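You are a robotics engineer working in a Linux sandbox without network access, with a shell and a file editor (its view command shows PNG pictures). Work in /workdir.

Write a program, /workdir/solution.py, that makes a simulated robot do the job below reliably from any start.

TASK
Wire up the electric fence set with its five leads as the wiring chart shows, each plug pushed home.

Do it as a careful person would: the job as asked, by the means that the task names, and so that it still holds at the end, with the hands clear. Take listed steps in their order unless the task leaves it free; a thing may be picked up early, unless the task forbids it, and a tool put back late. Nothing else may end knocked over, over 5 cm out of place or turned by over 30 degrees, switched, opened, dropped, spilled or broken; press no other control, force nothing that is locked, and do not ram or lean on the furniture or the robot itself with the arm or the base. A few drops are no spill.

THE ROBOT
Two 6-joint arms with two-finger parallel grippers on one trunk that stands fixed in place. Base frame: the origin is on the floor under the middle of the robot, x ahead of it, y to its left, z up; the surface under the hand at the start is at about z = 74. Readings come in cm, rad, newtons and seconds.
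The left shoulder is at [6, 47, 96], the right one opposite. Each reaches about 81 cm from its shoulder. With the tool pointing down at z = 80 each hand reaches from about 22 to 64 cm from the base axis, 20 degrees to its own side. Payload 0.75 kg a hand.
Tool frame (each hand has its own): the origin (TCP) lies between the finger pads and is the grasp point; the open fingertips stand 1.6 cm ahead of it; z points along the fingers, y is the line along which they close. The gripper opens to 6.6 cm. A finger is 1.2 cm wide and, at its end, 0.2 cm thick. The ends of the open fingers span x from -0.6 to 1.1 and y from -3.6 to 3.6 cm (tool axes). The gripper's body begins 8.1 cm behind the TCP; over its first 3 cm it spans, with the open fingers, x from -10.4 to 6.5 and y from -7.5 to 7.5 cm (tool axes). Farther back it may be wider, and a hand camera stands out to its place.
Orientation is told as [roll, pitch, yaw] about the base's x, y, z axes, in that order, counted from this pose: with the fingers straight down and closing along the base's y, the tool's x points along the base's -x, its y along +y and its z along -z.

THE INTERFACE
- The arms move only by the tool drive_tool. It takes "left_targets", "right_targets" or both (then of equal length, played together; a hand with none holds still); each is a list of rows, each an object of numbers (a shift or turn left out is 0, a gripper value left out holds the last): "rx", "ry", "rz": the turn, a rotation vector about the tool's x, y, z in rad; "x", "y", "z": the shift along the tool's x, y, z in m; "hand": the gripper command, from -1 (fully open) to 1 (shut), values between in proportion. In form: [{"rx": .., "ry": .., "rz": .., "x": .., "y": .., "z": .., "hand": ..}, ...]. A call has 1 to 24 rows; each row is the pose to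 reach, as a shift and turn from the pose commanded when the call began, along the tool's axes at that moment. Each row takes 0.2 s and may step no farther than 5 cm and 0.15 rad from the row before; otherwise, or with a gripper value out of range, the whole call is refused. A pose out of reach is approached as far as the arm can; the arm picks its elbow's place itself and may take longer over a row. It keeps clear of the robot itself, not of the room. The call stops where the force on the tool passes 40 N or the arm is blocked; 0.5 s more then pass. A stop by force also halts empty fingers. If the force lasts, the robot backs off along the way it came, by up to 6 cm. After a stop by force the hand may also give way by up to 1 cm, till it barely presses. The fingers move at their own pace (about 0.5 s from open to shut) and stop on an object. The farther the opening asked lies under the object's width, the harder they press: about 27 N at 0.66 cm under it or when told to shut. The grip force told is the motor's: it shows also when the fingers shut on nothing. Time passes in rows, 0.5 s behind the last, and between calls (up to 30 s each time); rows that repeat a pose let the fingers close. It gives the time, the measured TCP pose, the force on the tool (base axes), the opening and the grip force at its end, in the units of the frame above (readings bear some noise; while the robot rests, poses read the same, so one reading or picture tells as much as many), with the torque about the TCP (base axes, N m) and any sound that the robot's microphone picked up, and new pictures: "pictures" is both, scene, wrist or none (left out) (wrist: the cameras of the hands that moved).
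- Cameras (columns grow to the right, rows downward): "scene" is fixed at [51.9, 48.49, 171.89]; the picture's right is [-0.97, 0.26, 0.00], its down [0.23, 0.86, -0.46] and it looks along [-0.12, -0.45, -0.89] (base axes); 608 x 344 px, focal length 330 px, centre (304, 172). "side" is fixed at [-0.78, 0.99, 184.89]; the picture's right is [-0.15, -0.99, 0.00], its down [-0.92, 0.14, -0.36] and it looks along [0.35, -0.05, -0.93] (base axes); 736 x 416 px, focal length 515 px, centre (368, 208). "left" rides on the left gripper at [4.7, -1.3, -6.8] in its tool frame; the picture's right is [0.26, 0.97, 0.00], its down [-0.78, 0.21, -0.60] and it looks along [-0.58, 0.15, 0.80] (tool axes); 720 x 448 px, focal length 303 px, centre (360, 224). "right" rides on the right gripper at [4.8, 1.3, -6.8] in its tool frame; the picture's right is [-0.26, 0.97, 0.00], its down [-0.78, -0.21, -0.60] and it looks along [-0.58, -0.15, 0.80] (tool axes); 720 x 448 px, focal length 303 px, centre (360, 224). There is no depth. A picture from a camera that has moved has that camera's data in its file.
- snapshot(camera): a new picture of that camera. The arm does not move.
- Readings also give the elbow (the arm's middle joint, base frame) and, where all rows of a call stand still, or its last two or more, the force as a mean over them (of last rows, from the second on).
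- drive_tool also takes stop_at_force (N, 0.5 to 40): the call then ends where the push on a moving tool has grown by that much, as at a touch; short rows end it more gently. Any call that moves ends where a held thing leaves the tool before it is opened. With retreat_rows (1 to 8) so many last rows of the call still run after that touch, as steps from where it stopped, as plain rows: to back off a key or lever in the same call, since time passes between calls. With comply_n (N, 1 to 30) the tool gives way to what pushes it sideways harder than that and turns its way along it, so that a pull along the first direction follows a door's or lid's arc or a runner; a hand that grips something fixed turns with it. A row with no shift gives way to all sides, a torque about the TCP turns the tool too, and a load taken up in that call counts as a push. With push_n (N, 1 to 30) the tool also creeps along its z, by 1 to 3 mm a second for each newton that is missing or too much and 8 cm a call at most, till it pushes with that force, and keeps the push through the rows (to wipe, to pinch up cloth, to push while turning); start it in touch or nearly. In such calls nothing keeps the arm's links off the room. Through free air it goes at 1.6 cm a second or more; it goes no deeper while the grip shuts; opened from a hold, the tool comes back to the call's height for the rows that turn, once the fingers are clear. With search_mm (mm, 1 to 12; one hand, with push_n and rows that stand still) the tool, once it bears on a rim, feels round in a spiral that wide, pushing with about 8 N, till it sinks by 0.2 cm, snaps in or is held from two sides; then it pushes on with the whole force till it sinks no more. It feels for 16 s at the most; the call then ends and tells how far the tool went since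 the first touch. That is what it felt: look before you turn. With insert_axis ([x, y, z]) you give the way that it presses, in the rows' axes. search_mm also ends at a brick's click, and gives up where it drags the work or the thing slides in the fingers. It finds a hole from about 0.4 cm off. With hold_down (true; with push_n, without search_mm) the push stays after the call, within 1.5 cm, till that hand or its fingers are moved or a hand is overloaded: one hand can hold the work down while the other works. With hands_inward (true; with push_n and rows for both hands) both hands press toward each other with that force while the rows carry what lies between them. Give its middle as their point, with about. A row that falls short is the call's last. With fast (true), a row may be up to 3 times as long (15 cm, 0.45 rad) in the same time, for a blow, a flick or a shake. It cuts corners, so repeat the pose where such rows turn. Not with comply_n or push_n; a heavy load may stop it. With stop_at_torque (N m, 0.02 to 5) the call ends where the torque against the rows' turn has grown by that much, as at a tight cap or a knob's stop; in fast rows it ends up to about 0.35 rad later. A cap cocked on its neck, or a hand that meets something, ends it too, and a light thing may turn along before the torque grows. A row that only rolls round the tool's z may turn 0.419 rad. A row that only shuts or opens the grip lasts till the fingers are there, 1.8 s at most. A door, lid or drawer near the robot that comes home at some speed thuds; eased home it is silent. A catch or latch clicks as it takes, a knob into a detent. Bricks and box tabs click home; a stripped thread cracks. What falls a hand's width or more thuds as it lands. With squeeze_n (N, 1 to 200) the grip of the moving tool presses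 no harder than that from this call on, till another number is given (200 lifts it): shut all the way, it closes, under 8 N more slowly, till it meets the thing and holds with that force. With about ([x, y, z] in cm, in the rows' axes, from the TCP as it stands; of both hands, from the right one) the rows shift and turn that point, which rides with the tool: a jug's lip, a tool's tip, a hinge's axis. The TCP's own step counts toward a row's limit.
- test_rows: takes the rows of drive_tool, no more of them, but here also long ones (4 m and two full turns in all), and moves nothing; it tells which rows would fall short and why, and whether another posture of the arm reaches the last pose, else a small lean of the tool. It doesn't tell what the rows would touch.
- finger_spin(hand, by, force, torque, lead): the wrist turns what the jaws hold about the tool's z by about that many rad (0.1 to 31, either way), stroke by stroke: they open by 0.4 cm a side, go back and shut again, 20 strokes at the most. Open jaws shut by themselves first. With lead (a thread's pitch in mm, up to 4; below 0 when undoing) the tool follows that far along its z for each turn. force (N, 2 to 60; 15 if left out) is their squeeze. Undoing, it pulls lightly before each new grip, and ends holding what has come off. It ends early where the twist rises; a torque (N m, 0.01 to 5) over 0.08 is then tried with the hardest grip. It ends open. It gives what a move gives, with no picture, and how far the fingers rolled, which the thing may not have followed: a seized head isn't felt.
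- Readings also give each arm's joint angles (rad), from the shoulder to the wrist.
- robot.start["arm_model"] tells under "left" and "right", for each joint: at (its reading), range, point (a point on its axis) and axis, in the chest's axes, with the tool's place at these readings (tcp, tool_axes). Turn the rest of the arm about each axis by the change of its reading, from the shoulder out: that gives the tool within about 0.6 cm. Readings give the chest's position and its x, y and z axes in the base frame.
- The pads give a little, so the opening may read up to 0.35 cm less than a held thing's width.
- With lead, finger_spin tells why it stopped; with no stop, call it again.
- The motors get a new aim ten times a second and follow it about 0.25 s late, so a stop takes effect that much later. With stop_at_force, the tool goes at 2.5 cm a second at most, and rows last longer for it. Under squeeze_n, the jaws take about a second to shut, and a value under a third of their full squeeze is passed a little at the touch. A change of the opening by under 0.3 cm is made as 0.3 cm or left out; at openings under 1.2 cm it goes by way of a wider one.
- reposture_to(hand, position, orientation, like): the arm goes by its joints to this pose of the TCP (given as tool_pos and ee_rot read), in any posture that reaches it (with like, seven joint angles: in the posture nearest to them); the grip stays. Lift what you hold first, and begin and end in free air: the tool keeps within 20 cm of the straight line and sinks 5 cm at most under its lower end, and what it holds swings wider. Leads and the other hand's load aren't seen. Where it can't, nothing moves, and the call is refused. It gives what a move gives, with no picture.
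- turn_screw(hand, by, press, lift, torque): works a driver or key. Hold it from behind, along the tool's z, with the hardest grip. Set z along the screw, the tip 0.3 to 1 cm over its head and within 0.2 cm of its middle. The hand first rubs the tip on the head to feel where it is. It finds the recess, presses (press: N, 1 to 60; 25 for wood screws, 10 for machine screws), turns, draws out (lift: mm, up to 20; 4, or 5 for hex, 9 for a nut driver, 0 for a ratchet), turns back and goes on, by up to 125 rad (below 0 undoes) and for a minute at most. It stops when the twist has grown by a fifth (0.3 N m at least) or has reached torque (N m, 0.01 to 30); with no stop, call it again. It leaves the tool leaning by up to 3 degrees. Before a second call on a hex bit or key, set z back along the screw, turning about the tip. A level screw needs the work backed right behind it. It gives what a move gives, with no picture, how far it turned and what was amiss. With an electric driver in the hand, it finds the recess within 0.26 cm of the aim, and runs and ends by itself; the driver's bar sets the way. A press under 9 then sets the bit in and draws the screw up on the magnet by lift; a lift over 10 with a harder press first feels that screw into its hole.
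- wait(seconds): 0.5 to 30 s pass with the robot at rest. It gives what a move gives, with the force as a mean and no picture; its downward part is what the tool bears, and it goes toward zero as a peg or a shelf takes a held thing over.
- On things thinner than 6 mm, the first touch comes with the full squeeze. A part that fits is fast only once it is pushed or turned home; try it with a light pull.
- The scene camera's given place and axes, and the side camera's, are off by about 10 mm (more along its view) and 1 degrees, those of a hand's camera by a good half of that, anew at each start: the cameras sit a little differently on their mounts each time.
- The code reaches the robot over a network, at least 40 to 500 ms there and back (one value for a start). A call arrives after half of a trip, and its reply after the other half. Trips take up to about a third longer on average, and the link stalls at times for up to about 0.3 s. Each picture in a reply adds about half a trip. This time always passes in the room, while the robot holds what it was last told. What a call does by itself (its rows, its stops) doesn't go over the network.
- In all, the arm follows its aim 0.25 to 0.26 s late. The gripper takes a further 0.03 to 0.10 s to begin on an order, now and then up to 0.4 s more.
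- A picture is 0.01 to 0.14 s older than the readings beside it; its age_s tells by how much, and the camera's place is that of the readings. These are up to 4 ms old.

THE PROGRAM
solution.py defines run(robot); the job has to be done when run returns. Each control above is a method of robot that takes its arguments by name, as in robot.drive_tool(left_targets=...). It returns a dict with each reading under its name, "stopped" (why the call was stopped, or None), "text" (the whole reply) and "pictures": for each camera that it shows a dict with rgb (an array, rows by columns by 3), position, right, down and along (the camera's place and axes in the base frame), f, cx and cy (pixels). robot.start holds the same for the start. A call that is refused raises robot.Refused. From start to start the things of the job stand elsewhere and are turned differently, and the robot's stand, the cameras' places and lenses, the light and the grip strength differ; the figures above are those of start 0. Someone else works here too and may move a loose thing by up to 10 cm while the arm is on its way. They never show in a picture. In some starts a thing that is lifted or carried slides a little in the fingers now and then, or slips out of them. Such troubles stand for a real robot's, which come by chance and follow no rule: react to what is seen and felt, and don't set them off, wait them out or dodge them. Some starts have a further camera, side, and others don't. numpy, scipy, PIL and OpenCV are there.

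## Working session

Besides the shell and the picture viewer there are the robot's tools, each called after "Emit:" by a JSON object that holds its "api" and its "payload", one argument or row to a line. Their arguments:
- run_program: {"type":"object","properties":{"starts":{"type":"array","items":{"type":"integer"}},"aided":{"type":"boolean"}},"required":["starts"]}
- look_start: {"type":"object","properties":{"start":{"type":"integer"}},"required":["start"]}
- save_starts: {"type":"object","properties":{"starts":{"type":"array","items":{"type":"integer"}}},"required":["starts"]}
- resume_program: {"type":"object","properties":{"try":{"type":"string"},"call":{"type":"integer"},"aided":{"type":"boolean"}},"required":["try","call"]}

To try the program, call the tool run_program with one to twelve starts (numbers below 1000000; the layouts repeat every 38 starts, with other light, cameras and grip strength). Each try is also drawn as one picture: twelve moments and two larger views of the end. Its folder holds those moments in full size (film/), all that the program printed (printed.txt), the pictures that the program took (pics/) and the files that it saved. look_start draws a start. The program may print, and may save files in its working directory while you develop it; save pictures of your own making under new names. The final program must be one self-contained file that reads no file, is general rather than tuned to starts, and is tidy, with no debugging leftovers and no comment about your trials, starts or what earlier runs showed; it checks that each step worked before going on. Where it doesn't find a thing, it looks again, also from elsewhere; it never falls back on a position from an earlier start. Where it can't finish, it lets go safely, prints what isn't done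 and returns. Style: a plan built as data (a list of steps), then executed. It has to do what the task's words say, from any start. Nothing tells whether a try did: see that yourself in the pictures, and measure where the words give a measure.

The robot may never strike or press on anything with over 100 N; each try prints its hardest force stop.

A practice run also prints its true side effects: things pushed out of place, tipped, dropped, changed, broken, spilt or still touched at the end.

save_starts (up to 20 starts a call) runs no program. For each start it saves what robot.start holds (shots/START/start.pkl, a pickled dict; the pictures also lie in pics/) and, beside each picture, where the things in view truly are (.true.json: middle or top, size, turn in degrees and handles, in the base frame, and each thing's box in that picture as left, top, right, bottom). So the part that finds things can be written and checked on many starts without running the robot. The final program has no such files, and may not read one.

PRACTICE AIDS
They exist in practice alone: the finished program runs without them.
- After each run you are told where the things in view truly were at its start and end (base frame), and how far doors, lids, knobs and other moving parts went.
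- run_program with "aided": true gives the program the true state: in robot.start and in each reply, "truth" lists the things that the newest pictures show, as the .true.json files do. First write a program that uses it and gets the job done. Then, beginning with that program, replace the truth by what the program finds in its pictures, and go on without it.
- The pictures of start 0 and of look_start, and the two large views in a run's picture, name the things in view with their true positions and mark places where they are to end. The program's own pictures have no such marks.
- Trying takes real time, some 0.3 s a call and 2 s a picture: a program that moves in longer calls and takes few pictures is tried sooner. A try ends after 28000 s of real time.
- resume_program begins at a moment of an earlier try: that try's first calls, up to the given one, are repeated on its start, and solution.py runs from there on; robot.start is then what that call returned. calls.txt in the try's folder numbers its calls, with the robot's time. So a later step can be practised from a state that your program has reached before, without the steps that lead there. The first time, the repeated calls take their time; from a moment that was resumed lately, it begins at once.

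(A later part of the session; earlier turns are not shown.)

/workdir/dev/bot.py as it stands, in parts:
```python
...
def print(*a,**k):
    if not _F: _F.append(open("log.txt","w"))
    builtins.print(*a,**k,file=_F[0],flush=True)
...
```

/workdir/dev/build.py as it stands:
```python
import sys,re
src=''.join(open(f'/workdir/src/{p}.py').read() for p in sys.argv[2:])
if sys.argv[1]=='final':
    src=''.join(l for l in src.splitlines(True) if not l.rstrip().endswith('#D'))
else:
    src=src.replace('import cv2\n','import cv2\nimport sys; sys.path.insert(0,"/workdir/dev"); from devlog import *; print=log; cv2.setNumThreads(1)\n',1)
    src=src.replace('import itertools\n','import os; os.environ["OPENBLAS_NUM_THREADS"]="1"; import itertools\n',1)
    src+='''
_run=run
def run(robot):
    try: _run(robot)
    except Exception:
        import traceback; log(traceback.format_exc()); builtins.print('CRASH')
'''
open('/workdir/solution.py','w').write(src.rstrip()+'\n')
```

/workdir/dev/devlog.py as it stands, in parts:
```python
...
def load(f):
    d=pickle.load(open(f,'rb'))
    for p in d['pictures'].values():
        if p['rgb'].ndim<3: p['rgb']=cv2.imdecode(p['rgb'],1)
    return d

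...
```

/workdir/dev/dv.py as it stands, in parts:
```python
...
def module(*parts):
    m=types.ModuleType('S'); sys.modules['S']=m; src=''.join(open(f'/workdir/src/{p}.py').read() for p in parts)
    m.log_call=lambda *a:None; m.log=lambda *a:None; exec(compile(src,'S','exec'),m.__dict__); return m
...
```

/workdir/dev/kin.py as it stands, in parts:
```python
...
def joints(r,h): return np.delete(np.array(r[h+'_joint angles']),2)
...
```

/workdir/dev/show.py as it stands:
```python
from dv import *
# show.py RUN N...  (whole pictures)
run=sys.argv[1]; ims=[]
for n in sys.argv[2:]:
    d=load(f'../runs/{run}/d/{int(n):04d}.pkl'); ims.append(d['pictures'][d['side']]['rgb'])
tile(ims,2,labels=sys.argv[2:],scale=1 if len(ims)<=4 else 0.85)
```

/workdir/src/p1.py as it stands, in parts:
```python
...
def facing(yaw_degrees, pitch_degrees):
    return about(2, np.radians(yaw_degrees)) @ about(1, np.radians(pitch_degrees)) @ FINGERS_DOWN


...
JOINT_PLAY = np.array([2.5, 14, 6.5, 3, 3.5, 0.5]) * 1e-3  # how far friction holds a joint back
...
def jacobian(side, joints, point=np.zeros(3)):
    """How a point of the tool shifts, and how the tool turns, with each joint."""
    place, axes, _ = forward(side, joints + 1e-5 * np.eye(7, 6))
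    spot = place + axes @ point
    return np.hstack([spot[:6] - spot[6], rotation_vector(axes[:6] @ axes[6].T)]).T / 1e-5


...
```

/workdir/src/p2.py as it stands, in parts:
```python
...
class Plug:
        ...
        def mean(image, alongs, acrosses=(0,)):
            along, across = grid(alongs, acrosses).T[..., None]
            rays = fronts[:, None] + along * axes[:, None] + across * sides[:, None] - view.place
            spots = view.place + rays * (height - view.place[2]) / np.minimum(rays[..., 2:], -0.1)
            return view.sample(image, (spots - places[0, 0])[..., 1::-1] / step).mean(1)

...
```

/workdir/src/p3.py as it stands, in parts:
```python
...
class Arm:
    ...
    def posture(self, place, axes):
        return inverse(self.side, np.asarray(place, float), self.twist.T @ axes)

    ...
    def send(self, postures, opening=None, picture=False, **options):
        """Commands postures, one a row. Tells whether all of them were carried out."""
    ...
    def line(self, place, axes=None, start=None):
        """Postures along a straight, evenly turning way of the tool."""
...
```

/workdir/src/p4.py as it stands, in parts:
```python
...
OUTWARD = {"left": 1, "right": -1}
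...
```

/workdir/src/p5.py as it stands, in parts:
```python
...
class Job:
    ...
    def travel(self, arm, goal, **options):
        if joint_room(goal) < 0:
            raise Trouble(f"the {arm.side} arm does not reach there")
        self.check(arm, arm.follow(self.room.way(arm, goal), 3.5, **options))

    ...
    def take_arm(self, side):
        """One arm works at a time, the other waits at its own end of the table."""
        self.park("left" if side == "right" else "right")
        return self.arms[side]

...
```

```bash
cd /workdir; awk '/^  \[569\]/,/^  \[587\]/' runs/024_start7/log.txt | sed 's/ q=.*\] / /' | cut -c1-170 | head -70; cd dev; python show.py 024_start7 570 571 579 580
```

```text
  [569] t=881 r n=4 p=[ 54.42 -40.13  87.65] e=[ 0.4   0.05 -0.28] F=[ 5  1 -2] w=2.59 PIC  
   truth [('red', [60.0, -25.0, 80.5], -86.0, 0), ('red', [60.0, -41.5, 81.5], 50.0, 0)]
red plug in TESTE CERCA: NOT home
  [570] t=885 r n=16 p=[ 31.72 -22.31 104.46] e=[-0.65 -0.15  0.13] F=[-4 -4 -3] w=1.3 PIC  
     candidate black [37.54 -8.54 74.57] [ 0.1   0.99 -0.03] dip 0 colour 1.61 support 0.58
     candidate black [ 35.1  -34.89  74.76] [-0.08 -1.   -0.03] dip 0 colour 1.56 support 0.63
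found black [(array([ 35.1 , -34.89,  74.76]), array([-0.08, -1.  , -0.03]), np.float64(0.98)), (array([37.54, -8.54, 74.57]), array([ 0.1 ,  0.99, -0.03]), np.float64(0.
   truth [('bla', [37.2, -6.6, 74.7], 174.0, 90), ('bla', [34.4, -34.9, 74.7], 174.0, 90)]
plug in black REGULADOR CARGA right [37.54 -8.54 74.57]
  [571] t=888 r n=8 p=[ 44.04 -13.35  86.12] e=[-0.18  0.12  0.24] F=[-11  -5   0] w=1.3 PIC  
     candidate black [37.04 -8.79 74.94] [-0.2  -0.98 -0.04] dip 0 colour 0.00 support 0.41
     candidate black [37.2  -8.86 74.91] [-0.    0.97 -0.23] dip 0.45 colour 0.00 support 0.56
     candidate black [37.23 -8.69 75.06] [-0.31  0.04 -0.95] dip 0.9 colour 0.00 support 0.55
     candidate black [57.2  25.07 74.86] [ 0.18  0.98 -0.04] dip 0 colour 1.11 support 0.43
     candidate black [55.89 22.56 75.41] [ 0.3   0.87 -0.38] dip 0.45 colour 0.00 support 0.32
     candidate black [55.43 21.05 78.12] [ 0.32  0.79 -0.52] dip 0.9 colour 0.00 support 0.54
     candidate black [47.98  6.1  75.41] [-0.8  -0.55 -0.24] dip 0 colour 0.00 support 0.13
     candidate black [47.73  4.41 76.91] [-0.62  0.13 -0.77] dip 0.45 colour 0.00 support 0.15
     candidate black [56.78 -7.75 74.7 ] [ 0.06 -1.    0.02] dip 0 colour 0.00 support 0.23
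     candidate black [55.43 -6.74 76.7 ] [ 0.24 -0.93 -0.28] dip 0.45 colour 0.00 support 0.14
     candidate black [ 53.27 -10.54  78.72] [ 0.34 -0.58 -0.74] dip 0.9 colour 0.00 support 0.42
     candidate black [ 54.99 -14.29  74.39] [-0.15  0.99  0.05] dip 0 colour 0.00 support 0.22
     candidate black [ 53.74 -14.65  76.44] [-0.01  0.99 -0.13] dip 0.45 colour 0.00 support 0.26
     candidate black [ 52.5  -12.61  78.31] [ 0.45  0.34 -0.83] dip 0.9 colour 0.00 support 0.39
TROUBLE the black plug does not show from close by
  [572] t=891 r n=3 p=[ 44.16 -13.31  86.19] e=[-0.03  0.12  0.31] F=[-6 -2  2] w=2.77   
  [573] t=892 r n=4 p=[ 45.87 -14.09  90.44] e=[-0.    0.21  0.43] F=[-13  -6  -2] w=2.77   
TROUBLE the black plug does not show from close by
  [574] t=894 r n=8 p=[ 32.65 -22.64 104.43] e=[ 0.22  0.18 -0.57] F=[5 5 2] w=1.3 PIC  
     candidate black [37.41 -8.63 74.6 ] [ 0.09  1.   -0.02] dip 0 colour 1.60 support 0.59
     candidate black [ 35.01 -34.93  74.71] [-0.1  -0.99  0.02] dip 0 colour 1.48 support 0.63
found black [(array([37.41, -8.63, 74.6 ]), array([ 0.09,  1.  , -0.02]), np.float64(0.95)), (array([ 35.01, -34.93,  74.71]), array([-0.1 , -0.99,  0.02]), np.float64(0.
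   truth [('bla', [37.2, -6.6, 74.7], 174.0, 90), ('bla', [34.4, -34.9, 74.7], 174.0, 90)]
plug in black ELETRIFICADOR 12 V right [ 35.01 -34.93  74.71]
  [575] t=898 r n=9 p=[ 43.67 -37.36  85.54] e=[-0.2   0.06  0.14] F=[-9  0  1] w=1.3 PIC  
     candidate black [ 34.73 -34.93  74.87] [-0.13 -0.99 -0.06] dip 0 colour 0.00 support 0.53
     candidate black [ 35.13 -35.12  75.61] [-0.23 -0.94 -0.25] dip 0.45 colour 0.00 support 0.52
     candidate black [ 35.19 -34.9   75.77] [-0.46 -0.2  -0.87] dip 0.9 colour 0.00 support 0.55
     candidate black [36.26 -9.99 74.39] [ 0.05  1.   -0.07] dip 0 colour 0.00 support 0.55
     candidate black [ 36.96 -12.19  75.75] [-0.09  0.92 -0.37] dip 0.45 colour 0.00 support 0.55
     candidate black [ 37.59 -14.69  77.28] [-0.53  0.11 -0.84] dip 0.9 colour 0.00 support 0.50
     candidate black [36.19 -9.72 74.22] [ 0.05  1.   -0.07] dip 0 colour 0.00 support 0.55
     candidate black [ 36.49 -10.19  76.09] [-0.2   0.85 -0.49] dip 0.45 colour 0.00 support 0.20
     candidate black [ 37.46 -13.13  76.56] [-0.3   0.64 -0.71] dip 0.9 colour 0.00 support 0.52
     candidate black [ 55.96 -11.15  74.53] [-0.19  0.98 -0.07] dip 0 colour 0.00 support 0.22
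     candidate black [ 54.66 -13.95  76.91] [ 0.62 -0.45 -0.65] dip 0.45 colour 0.00 support 0.19
     candidate black [56.94 -9.61 74.17] [-0.72 -0.69  0.  ] dip 0 colour 0.00 support 0.17
     candidate black [ 43.86 -22.57  74.87] [-0.92 -0.37 -0.12] dip 0 colour 0.00 support 0.04
     candidate black [ 44.73 -22.63  75.48] [-0.65  0.21 -0.72] dip 0.45 colour 0.00 support 0.19
     candidate black [ 42.3  -26.53  77.39] [-0.14  0.62 -0.77] dip 0.9 colour 0.00 support 0.26
TROUBLE the black plug does not show from close by
  [576] t=901 r n=3 p=[ 43.75 -37.34  85.52] e=[0.09 0.09 0.39] F=[-7 -1  1] w=2.77   
  [577] t=902 r n=4 p=[ 45.96 -37.73  89.62] e=[0.11 0.1  0.38] F=[-10  -1   1] w=2.77   
TROUBLE the black plug does not show from close by
  [578] t=905 r n=9 p=[ 32.73 -22.65 104.85] e=[ 0.41  0.23 -0.13] F=[5 5 3] w=1.3 PIC  
     candidate black [37.53 -8.55 74.5 ] [0.09 1.   0.01] dip 0 colour 1.59 support 0.61
     candidate black [ 35.07 -34.9   74.72] [-0.09 -1.    0.01] dip 0 colour 1.50 support 0.63
found black [(array([37.53, -8.55, 74.5 ]), array([0.09, 1.  , 0.01]), np.float64(0.96)), (array([ 35.07, -34.9 ,  74.72]), array([-0.09, -1.  ,  0.01]), np.float64(0.95)
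   truth [('bla', [37.2, -6.6, 74.7], 174.0, 90), ('bla', [34.4, -34.9, 74.7], 174.0, 90)]
plug in black REGULADOR CARGA right [37.53 -8.55 74.5 ]
  [579] t=908 r n=9 p=[30.31 -4.13 85.71] e=[ 0.24 -0.28  0.28] F=[-2 -9  0] w=1.3 PIC  
     candidate black [38.61 -7.91 74.87] [0.12 0.99 0.  ] dip 0 colour 1.67 support 0.59
     candidate black [36.71 -7.02 76.42] [ 0.49  0.77 -0.41] dip 0.45 colour 0.00 support 0.54
     candidate black [ 35.75 -34.23  74.42] [-0.05 -0.99 -0.14] dip 0 colour 0.00 support 0.57
     candidate black [ 34.21 -32.8   75.49] [ 0.73  0.57 -0.38] dip 0.45 colour 0.00 support 0.36
     candidate black [ 35.49 -33.52  74.47] [-0.05 -1.   -0.08] dip 0 colour 0.00 support 0.56
   size up [38.61 -7.91 74.87] [0.12 0.99 0.  ] -> [0.09 1.   0.03] planes 0.79
   sized [38.31 -7.76 75.14] [0.09 1.   0.03] 0.61
   truth [('bla', [37.2, -6.6, 74.7], 174.0, 90), ('bla', [34.4, -34.9, 74.7], 174.0, 90)]
grasp [60.  0.] cost 1.0
```

View /workdir/dev/t.png

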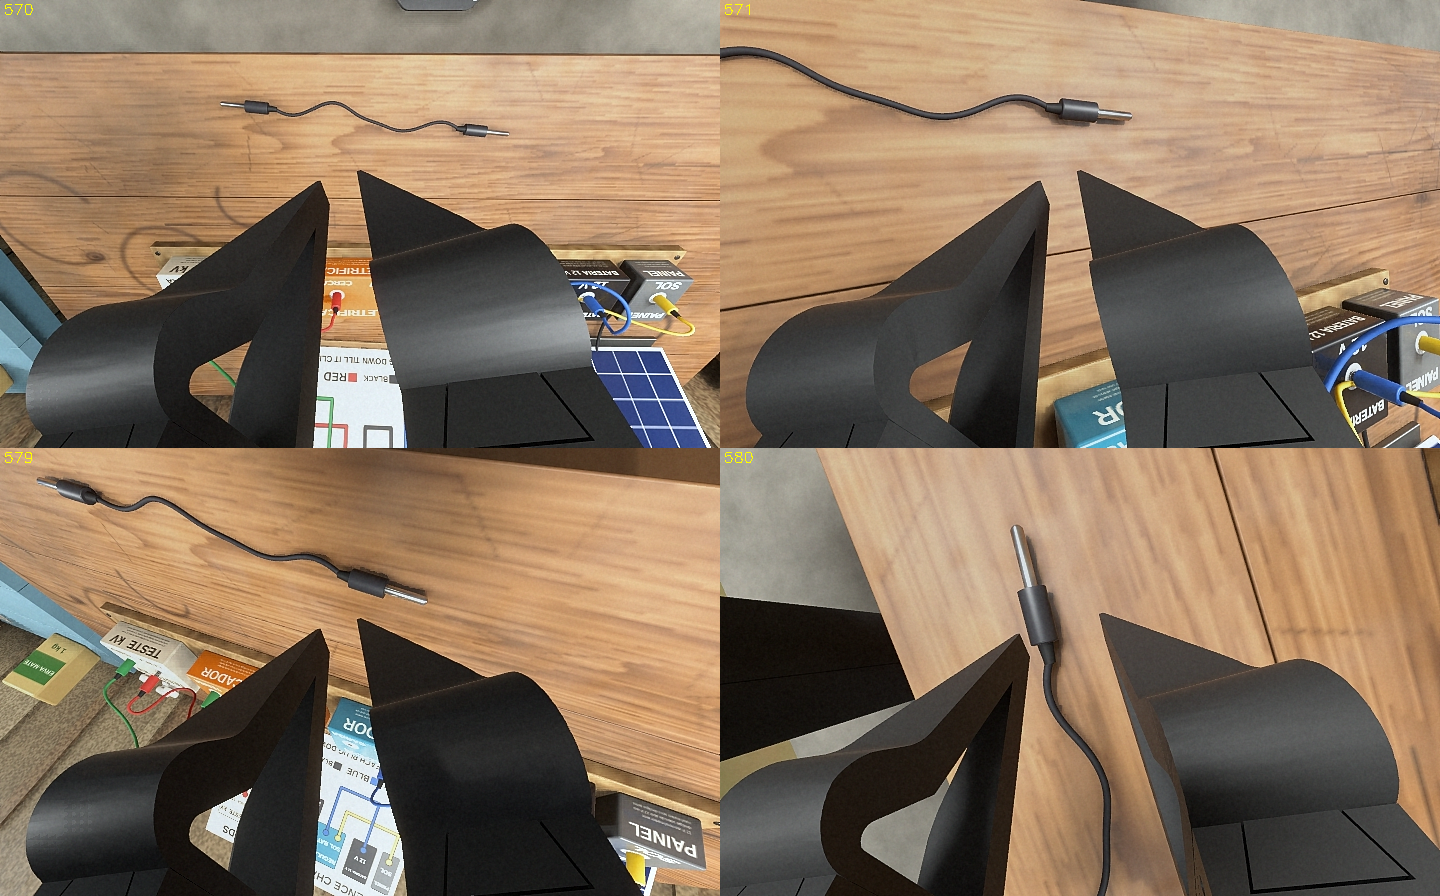

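```bash
cd /workdir; p(){ awk "/^  \[$2\]/,/^  \[$3\]/" runs/024_start$1/log.txt | sed 's/stops so far[^|]*//; s/ q=\[[^]]*\]//' | cut -c1-200; echo; }; p 2 475 481; p 2 638 643; cd dev; python show.py 024_start2 478 480 641 642
```

```text
  [475] t=715 r n=4 p=[ 27.17 -47.56  75.23] e=[-0.02 -0.01  0.01] F=[-4  2  4] w=1.26   
  [476] t=716 r n=5 p=[ 27.17 -47.5   78.57] e=[ 0.13  0.09 -0.41] F=[ 4  1 -5] w=1.26 PIC  
   held [ 1.18 -0.15  1.59] back 1.11 depth 0.99 angle 57.2 skew -1.0 tip [ 3.7 -0.2  3.2] 0.52
  [477] t=722 r n=22 p=[ 43.5  -36.25  87.27] e=[-0.61 -0.19  0.1 ] F=[-5 -2  1] w=1.26   
  [478] t=723 r n=6 p=[ 45.46 -32.25  86.94] e=[0.21 0.1  0.24] F=[-3 -4  2] w=1.26 PIC  
   held [ 1.17 -0.01  1.93] back 1.07 depth 1.38 angle 59.4 skew -0.5 tip [ 3.75 -0.04  3.46] 0.52
   ring [ 51.81 -36.76  80.34] moved [ 1.68 -0.38  0.12] tilt [ 2.9  -2.08] 0.47
  [479] t=726 r n=7 p=[ 49.96 -34.62  86.82] e=[-0.03  0.31  0.56] F=[-5 -1  2] w=1.26 PIC  
   held [1.19 0.01 1.94] back 1.09 depth 1.38 angle 59.5 skew -0.4 tip [ 3.77 -0.01  3.46] 0.48
   ring [ 52.46 -36.74  80.85] moved [0.33 0.26 0.01] tilt [ 2.45 -1.44] 0.39
  [480] t=728 r n=5 p=[ 48.96 -37.32  86.86] e=[ 0.38  0.21 -0.54] F=[ 4  3 -5] w=1.26 PIC  
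   held [ 1.15 -0.02  1.95] back 1.04 depth 1.43 angle 59.4 skew -0.2 tip [ 3.72 -0.03  3.48] 0.51
   ring [ 52.36 -37.16  80.78] moved [ 0.23 -0.17 -0.06] tilt [ 3.21 -1.81] 0.41
TROUBLE the socket does not show
  [481] t=730 r n=3 p=[ 48.97 -37.31  89.35] e=[-0.22 -0.2  -0.75] F=[-1  1 -4] w=1.26   

  [638] t=974 r n=15 p=[ 33.28  -9.83 104.46] e=[-0.24 -0.29  0.89] F=[-5 -7 -5] w=1.26 PIC  
     candidate black [38.69  0.35 74.7 ] [-0.96  0.26 -0.06] dip 0 colour 1.56 support 0.57
     candidate black [38.61  0.28 74.97] [-0.93  0.3  -0.19] dip 0.45 colour 1.54 support 0.58
     candidate black [38.39 -0.13 76.38] [-0.06  0.3  -0.95] dip 0.9 colour 0.00 support 0.60
     candidate black [47.64  2.93 74.49] [0.23 0.97 0.02] dip 0 colour 1.15 support 0.32
     candidate black [47.29  4.44 77.66] [ 0.31  0.56 -0.77] dip 0.45 colour -0.00 support 0.31
     candidate black [48.38  8.47 74.96] [-0.   -1.   -0.04] dip 0 colour -0.00 support 0.37
     candidate black [47.82  7.99 75.98] [ 0.28 -0.78 -0.56] dip 0.45 colour -0.00 support 0.36
     candidate black [47.19  5.51 77.11] [ 0.45  0.39 -0.81] dip 0.9 colour 0.00 support 0.43
     candidate black [48.53 20.53 74.51] [-0.98 -0.16  0.11] dip 0 colour 0.00 support 0.20
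     candidate black [47.54 20.31 76.66] [ 0.32  0.67 -0.67] dip 0.45 colour -0.00 support 0.42
     candidate black [43.9  19.21 76.74] [ 0.32  0.61 -0.72] dip 0.9 colour 0.00 support 0.44
     candidate black [36.5  18.28 77.12] [ 0.12  0.68 -0.73] dip 0.45 colour -0.00 support 0.58
     candidate black [36.57 18.43 76.91] [ 0.3   0.56 -0.77] dip 0.9 colour -0.00 support 0.68
     candidate black [48.57  6.43 75.22] [ 0.25  0.97 -0.05] dip 0 colour -0.00 support 0.37
     candidate black [47.    5.72 77.45] [ 0.25  0.86 -0.45] dip 0.45 colour 0.00 support 0.47
     candidate black [46.82  5.16 77.76] [ 0.44  0.4  -0.8 ] dip 0.9 colour 0.00 support 0.49
found black [(array([38.69,  0.35, 74.7 ]), array([-0.96,  0.26, -0.06]), np.float64(0.89)), (array([47.64,  2.93, 74.49]), array([0.23, 0.97, 0.02]), np.float64(0.37))] expected []
   truth [('bla', [37.9, -0.1, 74.7], -100.0, 82), ('bla', [50.0, -13.3, 80.6], 96.0, 1)]
  [639] t=979 r n=12 p=[ 33.89 -49.98 103.93] e=[ 0.09  0.13 -0.27] F=[ 5 -1  2] w=1.26   
plug in black REGULADOR CARGA left [38.69  0.35 74.7 ]
  [640] t=982 l n=15 p=[41.75  5.53 87.8 ] e=[1.09 0.37 0.3 ] F=[-8  7 -1] w=1.32 PIC  
     candidate black [39.26 -0.67 75.02] [-0.94  0.3  -0.13] dip 0 colour 1.63 support 0.64
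     candidate black [39.27 -0.62 75.14] [-0.94  0.29 -0.16] dip 0.45 colour 1.62 support 0.64
     candidate black [39.27 -0.1  76.49] [-0.24 -0.25 -0.94] dip 0.9 colour 0.00 support 0.48
     candidate black [38.11 17.37 76.5 ] [-0.23  0.59 -0.77] dip 0.45 colour 0.00 support 0.44
     candidate black [38.27 17.34 76.89] [-0.22  0.68 -0.7 ] dip 0.9 colour 0.00 support 0.26
   size up [39.26 -0.67 75.02] [-0.94  0.3  -0.13] -> [-0.94  0.29 -0.16] planes 0.77
   sized [39.27 -0.62 75.14] [-0.94  0.29 -0.16] 0.64
   truth [('bla', [37.9, -0.1, 74.7], -100.0, 82), ('bla', [50.0, -13.3, 80.6], 96.0, 1)]
grasp [90.  5.] cost 3.9
  [641] t=985 l n=5 p=[38.79  0.1  79.8 ] e=[ 0.27 -0.07 -0.3 ] F=[ 2 -1  2] w=2.84 PIC  
     candidate black [39.06 -0.24 74.62] [-0.95  0.29 -0.11] dip 0.1616334271649275 colour 1.64 support 0.45
   refind [39.08 -0.24 74.58] [-0.94  0.29 -0.16] moved [-0.19  0.38 -0.57] 0.46 2
  [642] t=986 l n=3 p=[38.6   0.31 75.91] e=[-0.07 -0.18 -0.46] F=[ 1 -2  8] w=2.84 PIC  
     candidate black [39.02 -0.31 74.75] [-0.95  0.3  -0.1 ] dip 0.15615685096845863 colour 0.00 support 0.32
   refind [39.05 -0.31 74.71] [-0.95  0.29 -0.15] moved [-0.03 -0.07  0.14] 0.35 1
TROUBLE the black plug is no longer where it lay
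  [643] t=988 l n=3 p=[38.61  0.32 75.9 ] e=[-0.1  -0.02 -0.59] F=[ 0 -2  9] w=2.84   
```

View /workdir/dev/t.png

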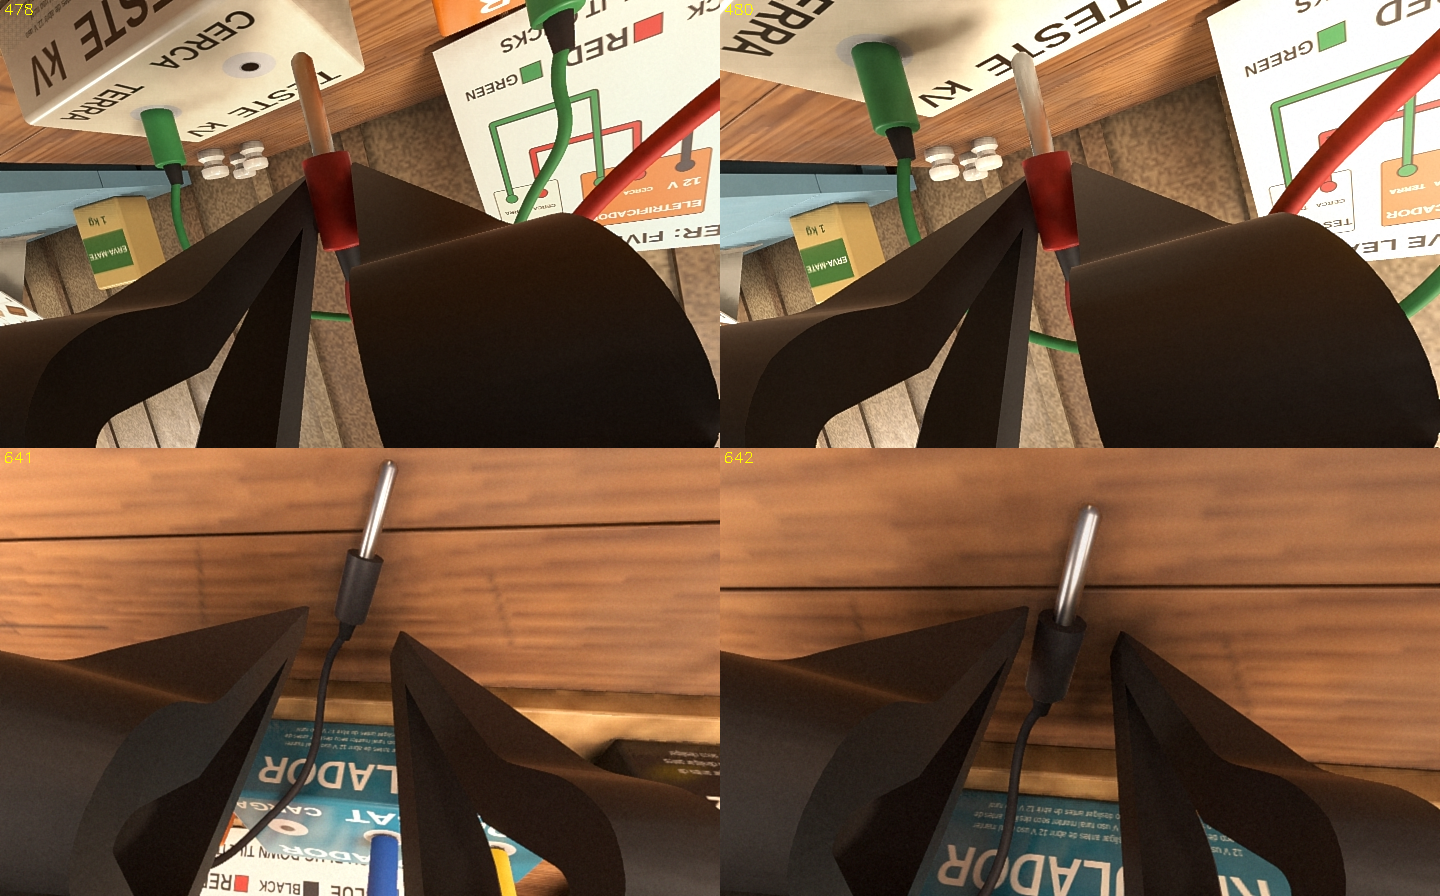

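```bash
cd /workdir; cat > src/x_k.py <<'EOF'

def run(robot):
    job=Job(robot); rng=np.random.default_rng(0); out=[]
    for side,y in (("right",-25),("left",20)):
        arm=job.take_arm(side); s=OUTWARD[side]
        for place,axes in (([35,y,88],facing(0,0)),([50,y*0.3,92],facing(-20*s,-55)),([38,y,86],facing(90*s,-35))):
            job.travel(arm,arm.posture(place,axes)); base=arm.aim.copy()
            for k in range(22):
                before=arm.aim.copy()
                step=rng.normal(0,1,6)*np.array([6,14,9,8,8,6])*1e-3*(1 if k%3 else 2)-0.3*(arm.aim-base)
                arm.send([arm.aim+step]*(1 if k%2 else 2))
                out.append((side,tuple(place),k,arm.aim.copy(),arm.joints.copy(),arm.force.copy(),np.array(arm.reply[side+"_ft_torque"]),np.array(arm.reply[side+"_joint angles"]),arm.reply["stopped"]))
    pickle.dump(out,open("k.pkl","wb"))
EOF
python dev/build.py dev p1 p2 p3 p4 p5 x_k
```

```text
(no output)
```

Emit:
{"api": "run_program", "payload": {
  "starts": [0,7,26]
}}

```text
start 0: the program ran to its end; ended at 149 s after 140 calls; force stops 0; side effects: none; picture: runs/028_start0/film.png
truly, at the start (base frame, cm): yellow lead middle [39.0, 19.0, 74.3]; yellow jack plug middle [41.3, 36.5, 74.7], turned 172.0 degrees; yellow jack plug middle [36.7, 1.5, 74.7], turned 172.0 degrees; blue lead middle [43.2, 21.0, 74.3]; blue jack plug middle [45.6, 38.7, 74.7], turned 174.0 degrees; blue jack plug middle [42.0, 3.4, 74.7], turned 174.0 degrees; black lead middle [29.2, -7.1, 74.3]; black jack plug middle [29.1, 7.1, 74.7], turned -180.0 degrees; black jack plug middle [29.3, -21.3, 74.7], turned -180.0 degrees; red lead middle [25.7, -21.3, 74.3]; red jack plug middle [22.8, -3.8, 74.7], turned -171.0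 degrees; red jack plug middle [28.6, -38.7, 74.7], turned -171.0 degrees; green lead middle [42.4, -37.1, 74.3]; green jack plug middle [42.1, -19.4, 74.7], turned -179.0 degrees; green jack plug middle [42.7, -54.8, 74.7], turned -179.0 degrees; wiring chart middle [75.1, -20.2, 87.4], turned -91.0 degrees
truly, at the end (base frame, cm): yellow lead middle [39.0, 19.0, 74.3]; yellow jack plug middle [41.3, 36.5, 74.7], turned 172.0 degrees; yellow jack plug middle [36.7, 1.5, 74.7], turned 172.0 degrees; blue lead middle [43.2, 21.0, 74.3]; blue jack plug middle [45.6, 38.7, 74.7], turned 174.0 degrees; blue jack plug middle [42.0, 3.4, 74.7], turned 174.0 degrees; black lead middle [29.2, -7.1, 74.3]; black jack plug middle [29.1, 7.1, 74.7], turned -180.0 degrees; black jack plug middle [29.3, -21.3, 74.7], turned -180.0 degrees; red lead middle [25.7, -21.3, 74.3]; red jack plug middle [22.8, -3.8, 74.7], turned -171.0 degrees; red jack plug middle [28.6, -38.7, 74.7], turned -171.0 degrees; green lead middle [42.4, -37.1, 74.3]; green jack plug middle [42.1, -19.4, 74.7], turned -179.0 degrees; green jack plug middle [42.7, -54.8, 74.7], turned -179.0 degrees

start 7: the program ran to its end; ended at 142 s after 140 calls; force stops 0; side effects: none; picture: runs/028_start7/film.png
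truly, at the start (base frame, cm): yellow lead middle [51.5, 10.8, 74.3]; yellow jack plug middle [51.7, 28.5, 74.7], turned 179.0 degrees; yellow jack plug middle [51.2, -6.9, 74.7], turned 179.0 degrees; blue lead middle [44.8, 11.8, 74.3]; blue jack plug middle [46.7, 29.4, 74.7], turned 174.0 degrees; blue jack plug middle [42.8, -5.8, 74.7], turned 174.0 degrees; black lead middle [35.8, -20.8, 74.3]; black jack plug middle [37.2, -6.6, 74.7], turned 174.0 degrees; black jack plug middle [34.4, -34.9, 74.7], turned 174.0 degrees; red lead middle [40.5, -34.9, 74.3]; red jack plug middle [43.7, -17.4, 74.7], turned 170.0 degrees; red jack plug middle [37.3, -52.3, 74.7], turned 170.0 degrees; green lead middle [46.2, -39.2, 74.3]; green jack plug middle [50.4, -22.0, 74.7], turned 166.0 degrees; green jack plug middle [42.1, -56.4, 74.7], turned 166.0 degrees
truly, at the end (base frame, cm): yellow lead middle [51.5, 10.8, 74.3]; yellow jack plug middle [51.7, 28.5, 74.7], turned 179.0 degrees; yellow jack plug middle [51.2, -6.9, 74.7], turned 179.0 degrees; blue lead middle [44.8, 11.8, 74.3]; blue jack plug middle [46.7, 29.4, 74.7], turned 174.0 degrees; blue jack plug middle [42.8, -5.8, 74.7], turned 174.0 degrees; black lead middle [35.8, -20.8, 74.3]; black jack plug middle [37.2, -6.6, 74.7], turned 174.0 degrees; black jack plug middle [34.4, -34.9, 74.7], turned 174.0 degrees; red lead middle [40.5, -34.9, 74.3]; red jack plug middle [43.7, -17.4, 74.7], turned 170.0 degrees; red jack plug middle [37.3, -52.3, 74.7], turned 170.0 degrees; green lead middle [46.2, -39.2, 74.3]; green jack plug middle [50.4, -22.0, 74.7], turned 166.0 degrees; green jack plug middle [42.1, -56.4, 74.7], turned 166.0 degrees

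start 26: the program ran to its end; ended at 153 s after 140 calls; force stops 0; side effects: none; picture: runs/028_start26/film.png
truly, at the start (base frame, cm): yellow lead middle [43.2, 17.7, 74.3]; yellow jack plug middle [43.9, 35.4, 74.7], turned 178.0 degrees; yellow jack plug middle [42.6, 0.0, 74.7], turned 178.0 degrees; blue lead middle [28.4, 11.3, 74.3]; blue jack plug middle [27.5, 28.9, 74.7], turned -177.0 degrees; blue jack plug middle [29.3, -6.4, 74.7], turned -177.0 degrees; black lead middle [32.1, -13.9, 74.3]; black jack plug middle [34.9, 0.0, 74.7], turned 168.0 degrees; black jack plug middle [29.2, -27.8, 74.7], turned 168.0 degrees; red lead middle [37.9, -34.2, 74.3]; red jack plug middle [39.3, -16.5, 74.7], turned 176.0 degrees; red jack plug middle [36.6, -51.8, 74.7], turned 176.0 degrees; green lead middle [43.0, -26.7, 74.3]; green jack plug middle [43.5, -9.0, 74.7], turned 178.0 degrees; green jack plug middle [42.4, -44.4, 74.7], turned 178.0 degrees
truly, at the end (base frame, cm): yellow lead middle [43.2, 17.7, 74.3]; yellow jack plug middle [43.9, 35.4, 74.7], turned 178.0 degrees; yellow jack plug middle [42.6, 0.0, 74.7], turned 178.0 degrees; blue lead middle [28.4, 11.3, 74.3]; blue jack plug middle [27.5, 28.9, 74.7], turned -177.0 degrees; blue jack plug middle [29.3, -6.4, 74.7], turned -177.0 degrees; black lead middle [32.1, -13.9, 74.3]; black jack plug middle [34.9, 0.0, 74.7], turned 168.0 degrees; black jack plug middle [29.2, -27.8, 74.7], turned 168.0 degrees; red lead middle [37.9, -34.2, 74.3]; red jack plug middle [39.3, -16.5, 74.7], turned 176.0 degrees; red jack plug middle [36.6, -51.8, 74.7], turned 176.0 degrees; green lead middle [43.0, -26.7, 74.3]; green jack plug middle [43.5, -9.0, 74.7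], turned 178.0 degrees; green jack plug middle [42.4, -44.4, 74.7], turned 178.0 degrees
```

```bash
cd /workdir/dev; cat > k1.py <<'EOF'
from dv import *
S=module('p1'); np.set_printoptions(precision=2,suppress=True,linewidth=200)
for s in (0,7,26):
    D=pickle.load(open(f'../runs/028_start{s}/k.pkl','rb'))
    for b in range(6):
        B=D[22*b:22*b+22]; side=B[0][0]
        dq=np.array([r[3]-r[4] for r in B]); tau=[]
        for r in B:
            J=S.jacobian(side,r[4]); J[:3]/=100; tau.append(-J.T@np.r_[r[5],r[6]])
        tau=np.array(tau); K=[];off=[];res=[]
        for j in range(6):
            k,c=np.polyfit(dq[:,j],tau[:,j],1); K.append(k); off.append(c/k*1000); res.append(np.std(tau[:,j]-k*dq[:,j]-c)/k*1000)
        print(s,side[0],b%3,'K',np.round(K),'off',np.round(off,1),'res',np.round(res,1),'\n        tau lo',tau.min(0),'hi',tau.max(0),'half play',(dq.max(0)-dq.min(0))*500)
EOF
python k1.py
```

```text
0 r 0 K [ 55.  14. 155.  -1.  18.   1.] off [  2.9  -8.8   9.    1.9 -10.9  17.4] res [  3.2  33.7   4.3 -82.1  39.4  56.9] 
        tau lo [-0.38 -0.99 -2.33 -0.21 -1.21 -0.09] hi [0.45 0.94 1.9  0.2  1.2  0.07] half play [ 5.02 20.19 10.9   6.43  8.86  9.7 ]
0 r 1 K [ 23.  44. 128.   6.  14.   1.] off [ -2.2   5.7  -4.5 -20.9  -9.5  -7.5] res [21.2  7.6  4.4 19.6 27.3 28.6] 
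        tau lo [-1.04 -1.5  -1.4  -0.27 -0.76 -0.09] hi [0.92 0.94 1.48 0.21 0.83 0.04] half play [ 5.37 22.68  9.2  19.93  9.73 18.12]
0 r 2 K [ 13.  12. 185.   8.  79.   4.] off [ 0.9 -1.7 -8.  -4.   2.8  4.1] res [33.2 54.4  5.1 28.9 11.   5.1] 
        tau lo [-0.69 -1.64 -2.02 -0.4  -1.45 -0.05] hi [0.85 1.06 2.29 0.39 1.82 0.05] half play [ 4.8  21.34 10.27  5.06  7.77  6.99]
0 l 0 K [ 48.  19. 168.  -3.  61.   4.] off [-0.1  1.1 -5.4 -7.3 -6.7  0.6] res [  4.   29.4   4.1 -38.4  11.8   7.6] 
        tau lo [-0.37 -1.4  -2.43 -0.15 -1.46 -0.06] hi [0.48 0.88 2.2  0.27 1.49 0.05] half play [ 4.69 20.27 10.76  5.47  7.13  6.71]
0 l 1 K [ 35.  66. 151.  -2.  32.   0.] off [   -4.6    11.9    -7.2    12.9     4.1 -1152.6] res [  14.3    7.3    2.8  -85.1   12.9 7393.9] 
        tau lo [-0.92 -2.09 -1.8  -0.29 -0.54 -0.07] hi [0.63 1.46 1.54 0.28 0.81 0.07] half play [ 4.25 22.37 10.7  13.11  7.74 11.85]
0 l 2 K [ -4.  26. 168.   5.  -2.   5.] off [-13.8   7.2 -10.4   6.3 -55.4   7.3] res [-104.2   29.1    5.5   40.7 -434.6    4.7] 
        tau lo [-0.95 -1.79 -2.7  -0.37 -1.68 -0.04] hi [0.82 0.99 2.55 0.47 1.77 0.06] half play [ 4.28 23.27 13.15  4.65  7.53  5.62]
7 r 0 K [ 20.  11. 181.   2.  53.   1.] off [ 5.7 -5.6  6.7 -5.1 -3.9  2.4] res [ 9.  58.4  3.6 44.7 13.1 30.3] 
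        tau lo [-0.36 -1.26 -1.98 -0.15 -1.19 -0.06] hi [0.6  0.86 2.26 0.2  1.5  0.05] half play [ 7.19 20.26 11.35  5.86  9.24  9.74]
7 r 1 K [ -6.  52. 106.   7.  30.   1.] off [-19.1   7.7 -22.3 -20.2  -4.4   9.1] res [-63.2   7.9   6.1  19.8  12.3  30.3] 
        tau lo [-0.72 -1.77 -1.83 -0.29 -0.8  -0.03] hi [0.8  0.81 1.29 0.22 0.74 0.06] half play [ 5.46 22.44 14.37 16.45 10.07 15.81]
7 r 2 K [ 63.   5. 158.  10.  38.   0.] off [ -2.3 -26.3 -12.1   1.    2.5   8.1] res [  7.3 119.4   7.3  25.9  26.3  49.2] 
        tau lo [-0.79 -1.12 -2.29 -0.4  -1.54 -0.04] hi [0.84 1.13 2.36 0.51 1.56 0.04] half play [ 5.3  20.97 13.95  6.75 10.11  5.85]
7 l 0 K [ 11.  15. 163.  13.   9.   2.] off [  8.4  -8.4 -16.4  -2.3 -15.2   9.9] res [18.3 33.9  5.1  8.1 96.  12.5] 
        tau lo [-0.31 -1.29 -2.48 -0.18 -1.4  -0.04] hi [0.54 0.75 2.08 0.31 1.45 0.07] half play [ 6.75 18.27 13.04  6.51  7.6   8.92]
7 l 1 K [ 20.  70. 104.   5.  31.   1.] off [ -7.5  13.3 -14.9 -25.9  -0.2  -2.9] res [21.1  6.5  5.8 31.9 11.9 51.4] 
        tau lo [-0.97 -2.16 -1.64 -0.28 -0.64 -0.06] hi [0.89 1.51 1.29 0.21 0.82 0.04] half play [ 5.23 19.08 14.23 13.41  9.72 13.19]
7 l 2 K [37. 26. 68. 14. 45.  3.] off [-4.8  5.2 -4.9  2.  -2.1  7.1] res [ 9.  20.2 16.6 13.6 17.7  6.6] 
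        tau lo [-0.52 -1.26 -2.05 -0.44 -1.58 -0.02] hi [0.65 0.99 2.05 0.34 1.56 0.05] half play [ 4.95 24.   14.44  6.84 10.18  7.11]
26 r 0 K [ 29.   7. 187.   1.   1.   2.] off [  4.2 -19.9   5.7  33.  -23.    4.5] res [  5.9  71.4   3.2  92.2 672.9  12. ] 
        tau lo [-0.21 -1.05 -2.16 -0.12 -1.04 -0.04] hi [0.42 1.12 2.08 0.28 1.26 0.07] half play [ 5.21 19.36 10.72  5.86  9.3   8.37]
26 r 1 K [-25.  55. 147.  -1.   8.   1.] off [ -2.2   5.5  -0.3  54.  -14.3 -18. ] res [ -12.1    8.1    2.4 -114.6   39.5   45.4] 
        tau lo [-0.56 -2.17 -1.84 -0.33 -0.69 -0.08] hi [0.72 1.15 1.56 0.21 0.61 0.03] half play [ 3.67 21.09  9.83 13.72  7.18 12.75]
26 r 2 K [ 29.   7. 189.  19.  78.   1.] off [ -3.6 -17.1  -2.5  -1.7  -0.9   1.7] res [14.  66.2  4.9 11.3 10.7 16.6] 
        tau lo [-0.66 -1.14 -2.19 -0.39 -1.34 -0.04] hi [0.57 0.9  1.88 0.41 1.44 0.06] half play [ 4.21 19.26  9.92  6.09  6.91  5.65]
26 l 0 K [ 41.  23. 174.  16.  33.   2.] off [ 5.2  3.9 -5.2 -3.  -5.5 11.2] res [ 5.3 22.3  3.2  6.9 18.5 14.9] 
        tau lo [-0.42 -1.23 -2.13 -0.15 -1.35 -0.06] hi [0.65 0.79 1.75 0.32 1.06 0.06] half play [ 4.64 18.54  9.67  6.43  9.14  7.14]
26 l 1 K [ 71.  55. 136.  -2.  28.   1.] off [  1.1  12.3  -6.4   7.1  -1.8 -14.4] res [  6.6   8.2   3.4 -79.1  13.8  31.6] 
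        tau lo [-0.84 -1.98 -1.79 -0.28 -0.63 -0.08] hi [0.95 1.21 1.24 0.2  0.67 0.03] half play [ 4.76 20.48 10.01 12.55  9.41 14.49]
26 l 2 K [  5.  32. 156.   9.   2.   2.] off [ -7.7  12.1 -11.5   1.8  62.6  -0. ] res [ 62.   18.5   4.2  23.4 482.2   9.3] 
        tau lo [-0.52 -1.48 -2.06 -0.41 -1.42 -0.03] hi [0.86 1.26 1.86 0.35 1.59 0.04] half play [ 4.21 23.51 11.85  5.56  8.7   5.21]
```

```bash
cd /workdir/dev; cat > k2.py <<'EOF'
from dv import *
S=module('p1'); np.set_printoptions(precision=1,suppress=True,linewidth=220)
im=np.full((3*300,6*300,3),255,np.uint8)
for si,s in enumerate((0,7,26)):
    D=pickle.load(open(f'../runs/028_start{s}/k.pkl','rb'))
    for b in range(6):
        B=D[22*b:22*b+22]
        dq=np.array([r[3]-r[4] for r in B])*1000; mv=np.diff(np.array([r[4] for r in B]),axis=0)*1000; dq=dq[1:]
        c=(dq.max(0)+dq.min(0))/2
        for j in range(6):
            for k in range(len(mv)):
                cv2.circle(im,(int(300*j+150+np.clip(mv[k,j],-36,36)*4),int(300*si+150-(dq[k,j]-c[j])*5)),2,[(255,0,0),(0,160,0),(0,0,255)][b%3],-1 if k%2 else 1)
    for j in range(6):
        cv2.rectangle(im,(300*j,300*si),(300*j+300,300*si+300),(0,0,0)); cv2.line(im,(300*j+150,300*si),(300*j+150,300*si+300),(200,200,200))
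        for v in (-1,1): y=int(300*si+150-v*S.JOINT_PLAY[j]*5000); cv2.line(im,(300*j,y),(300*j+300,y),(200,200,200))
cv2.imwrite('t.png',im)
EOF
python k2.py
```

```text
(no output)
```

View /workdir/dev/t.png

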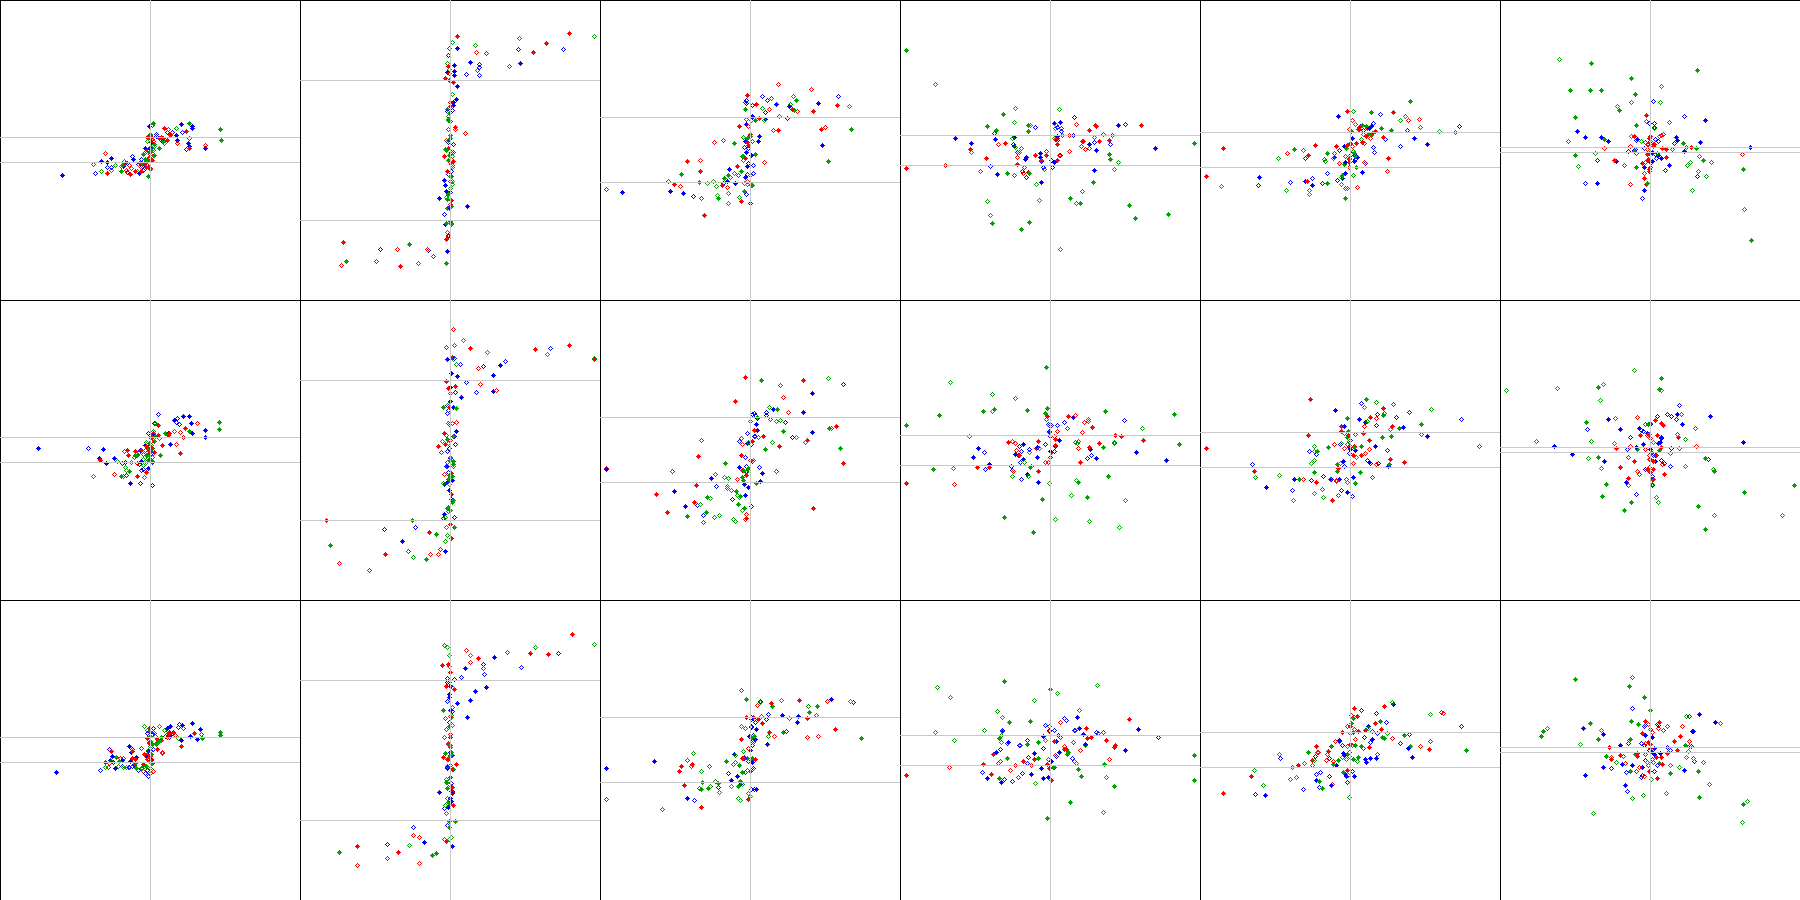

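```bash
cd /workdir/dev; cat > k3.py <<'EOF'
from dv import *
S=module('p1'); np.set_printoptions(precision=2,suppress=True,linewidth=220)
DD=[pickle.load(open(f'../runs/028_start{s}/k.pkl','rb')) for s in (0,7,26)]
def ev(P,scheme,th=1.5):
    E=[];T=[]
    for D in DD:
        for b in range(6):
            B=D[22*b:22*b+22]; aim=np.array([r[3] for r in B])*1000; q=np.array([r[4] for r in B])*1000
            lead=np.clip(aim[0]-q[0],-P,P)
            for k in range(1,22):
                l=lead+aim[k]-aim[k-1]; pred=l-np.clip(l,-P,P); mv=q[k]-q[k-1]
                if k>3: E.append(mv-pred); T.append(S.jacobian(B[0][0],q[k]/1000)[:3]@(mv-pred)/100)
                lead=np.clip(l-mv,-P,P)
                if scheme: lead=np.where(abs(mv)>th,np.sign(mv)*P,lead)
    return np.sqrt(np.mean(np.square(E),0)),np.sqrt(np.mean(np.square(T),0))
for P in ([2.5,14,6.5,3,3.5,0.5],[2.5,16,7,3,3.5,0.5],[3,18,8,3,4,0.5],[3,20,9,2,5,1],[2,18,6,1,3,0]):
    for sc,th in ((0,0),(1,1.5),(1,3),(1,5)): print(P,sc,th,*ev(np.array(P),sc,th))
EOF
python k3.py
```

```text
[2.5, 14, 6.5, 3, 3.5, 0.5] 0 0 [2.02 4.74 4.18 6.28 3.77 7.04] [1.07 1.13 2.47]
[2.5, 14, 6.5, 3, 3.5, 0.5] 1 1.5 [1.77 5.24 3.82 6.99 3.86 7.14] [0.94 1.   2.55]
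[2.5, 14, 6.5, 3, 3.5, 0.5] 1 3 [1.79 4.54 3.69 6.95 3.78 7.15] [0.88 1.   2.35]
[2.5, 14, 6.5, 3, 3.5, 0.5] 1 5 [1.78 4.45 3.57 6.89 3.67 7.13] [0.87 1.01 2.33]
[2.5, 16, 7, 3, 3.5, 0.5] 0 0 [2.02 3.7  4.04 6.28 3.77 7.04] [1.03 1.08 1.95]
[2.5, 16, 7, 3, 3.5, 0.5] 1 1.5 [1.77 4.43 3.81 6.99 3.86 7.14] [0.92 0.98 2.16]
[2.5, 16, 7, 3, 3.5, 0.5] 1 3 [1.79 3.46 3.64 6.95 3.78 7.15] [0.85 0.97 1.83]
[2.5, 16, 7, 3, 3.5, 0.5] 1 5 [1.78 3.35 3.51 6.89 3.67 7.13] [0.83 0.97 1.8 ]
[3, 18, 8, 3, 4, 0.5] 0 0 [1.78 3.03 3.84 6.28 3.71 7.04] [0.94 1.   1.55]
[3, 18, 8, 3, 4, 0.5] 1 1.5 [1.67 3.9  3.88 6.99 3.91 7.14] [0.91 0.96 1.89]
[3, 18, 8, 3, 4, 0.5] 1 3 [1.66 2.62 3.66 6.95 3.83 7.15] [0.82 0.94 1.44]
[3, 18, 8, 3, 4, 0.5] 1 5 [1.62 2.43 3.54 6.89 3.67 7.13] [0.78 0.93 1.38]
[3, 20, 9, 2, 5, 1] 0 0 [1.78 2.74 3.84 6.42 3.68 6.87] [0.94 1.   1.38]
[3, 20, 9, 2, 5, 1] 1 1.5 [1.67 3.78 4.06 6.85 4.09 7.08] [0.93 1.02 1.84]
[3, 20, 9, 2, 5, 1] 1 3 [1.66 2.41 3.86 6.81 4.04 7.08] [0.85 1.01 1.33]
[3, 20, 9, 2, 5, 1] 1 5 [1.62 2.16 3.77 6.75 3.85 7.03] [0.83 0.99 1.27]
[2, 18, 6, 1, 3, 0] 0 0 [2.33 3.03 4.34 6.74 3.86 7.28] [1.15 1.2  1.72]
[2, 18, 6, 1, 3, 0] 1 1.5 [2.04 3.9  3.86 6.93 3.87 7.28] [0.98 1.04 1.96]
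[2, 18, 6, 1, 3, 0] 1 3 [2.05 2.62 3.77 6.91 3.81 7.28] [0.93 1.02 1.53]
[2, 18, 6, 1, 3, 0] 1 5 [2.07 2.43 3.68 6.88 3.72 7.28] [0.94 1.04 1.5 ]
```

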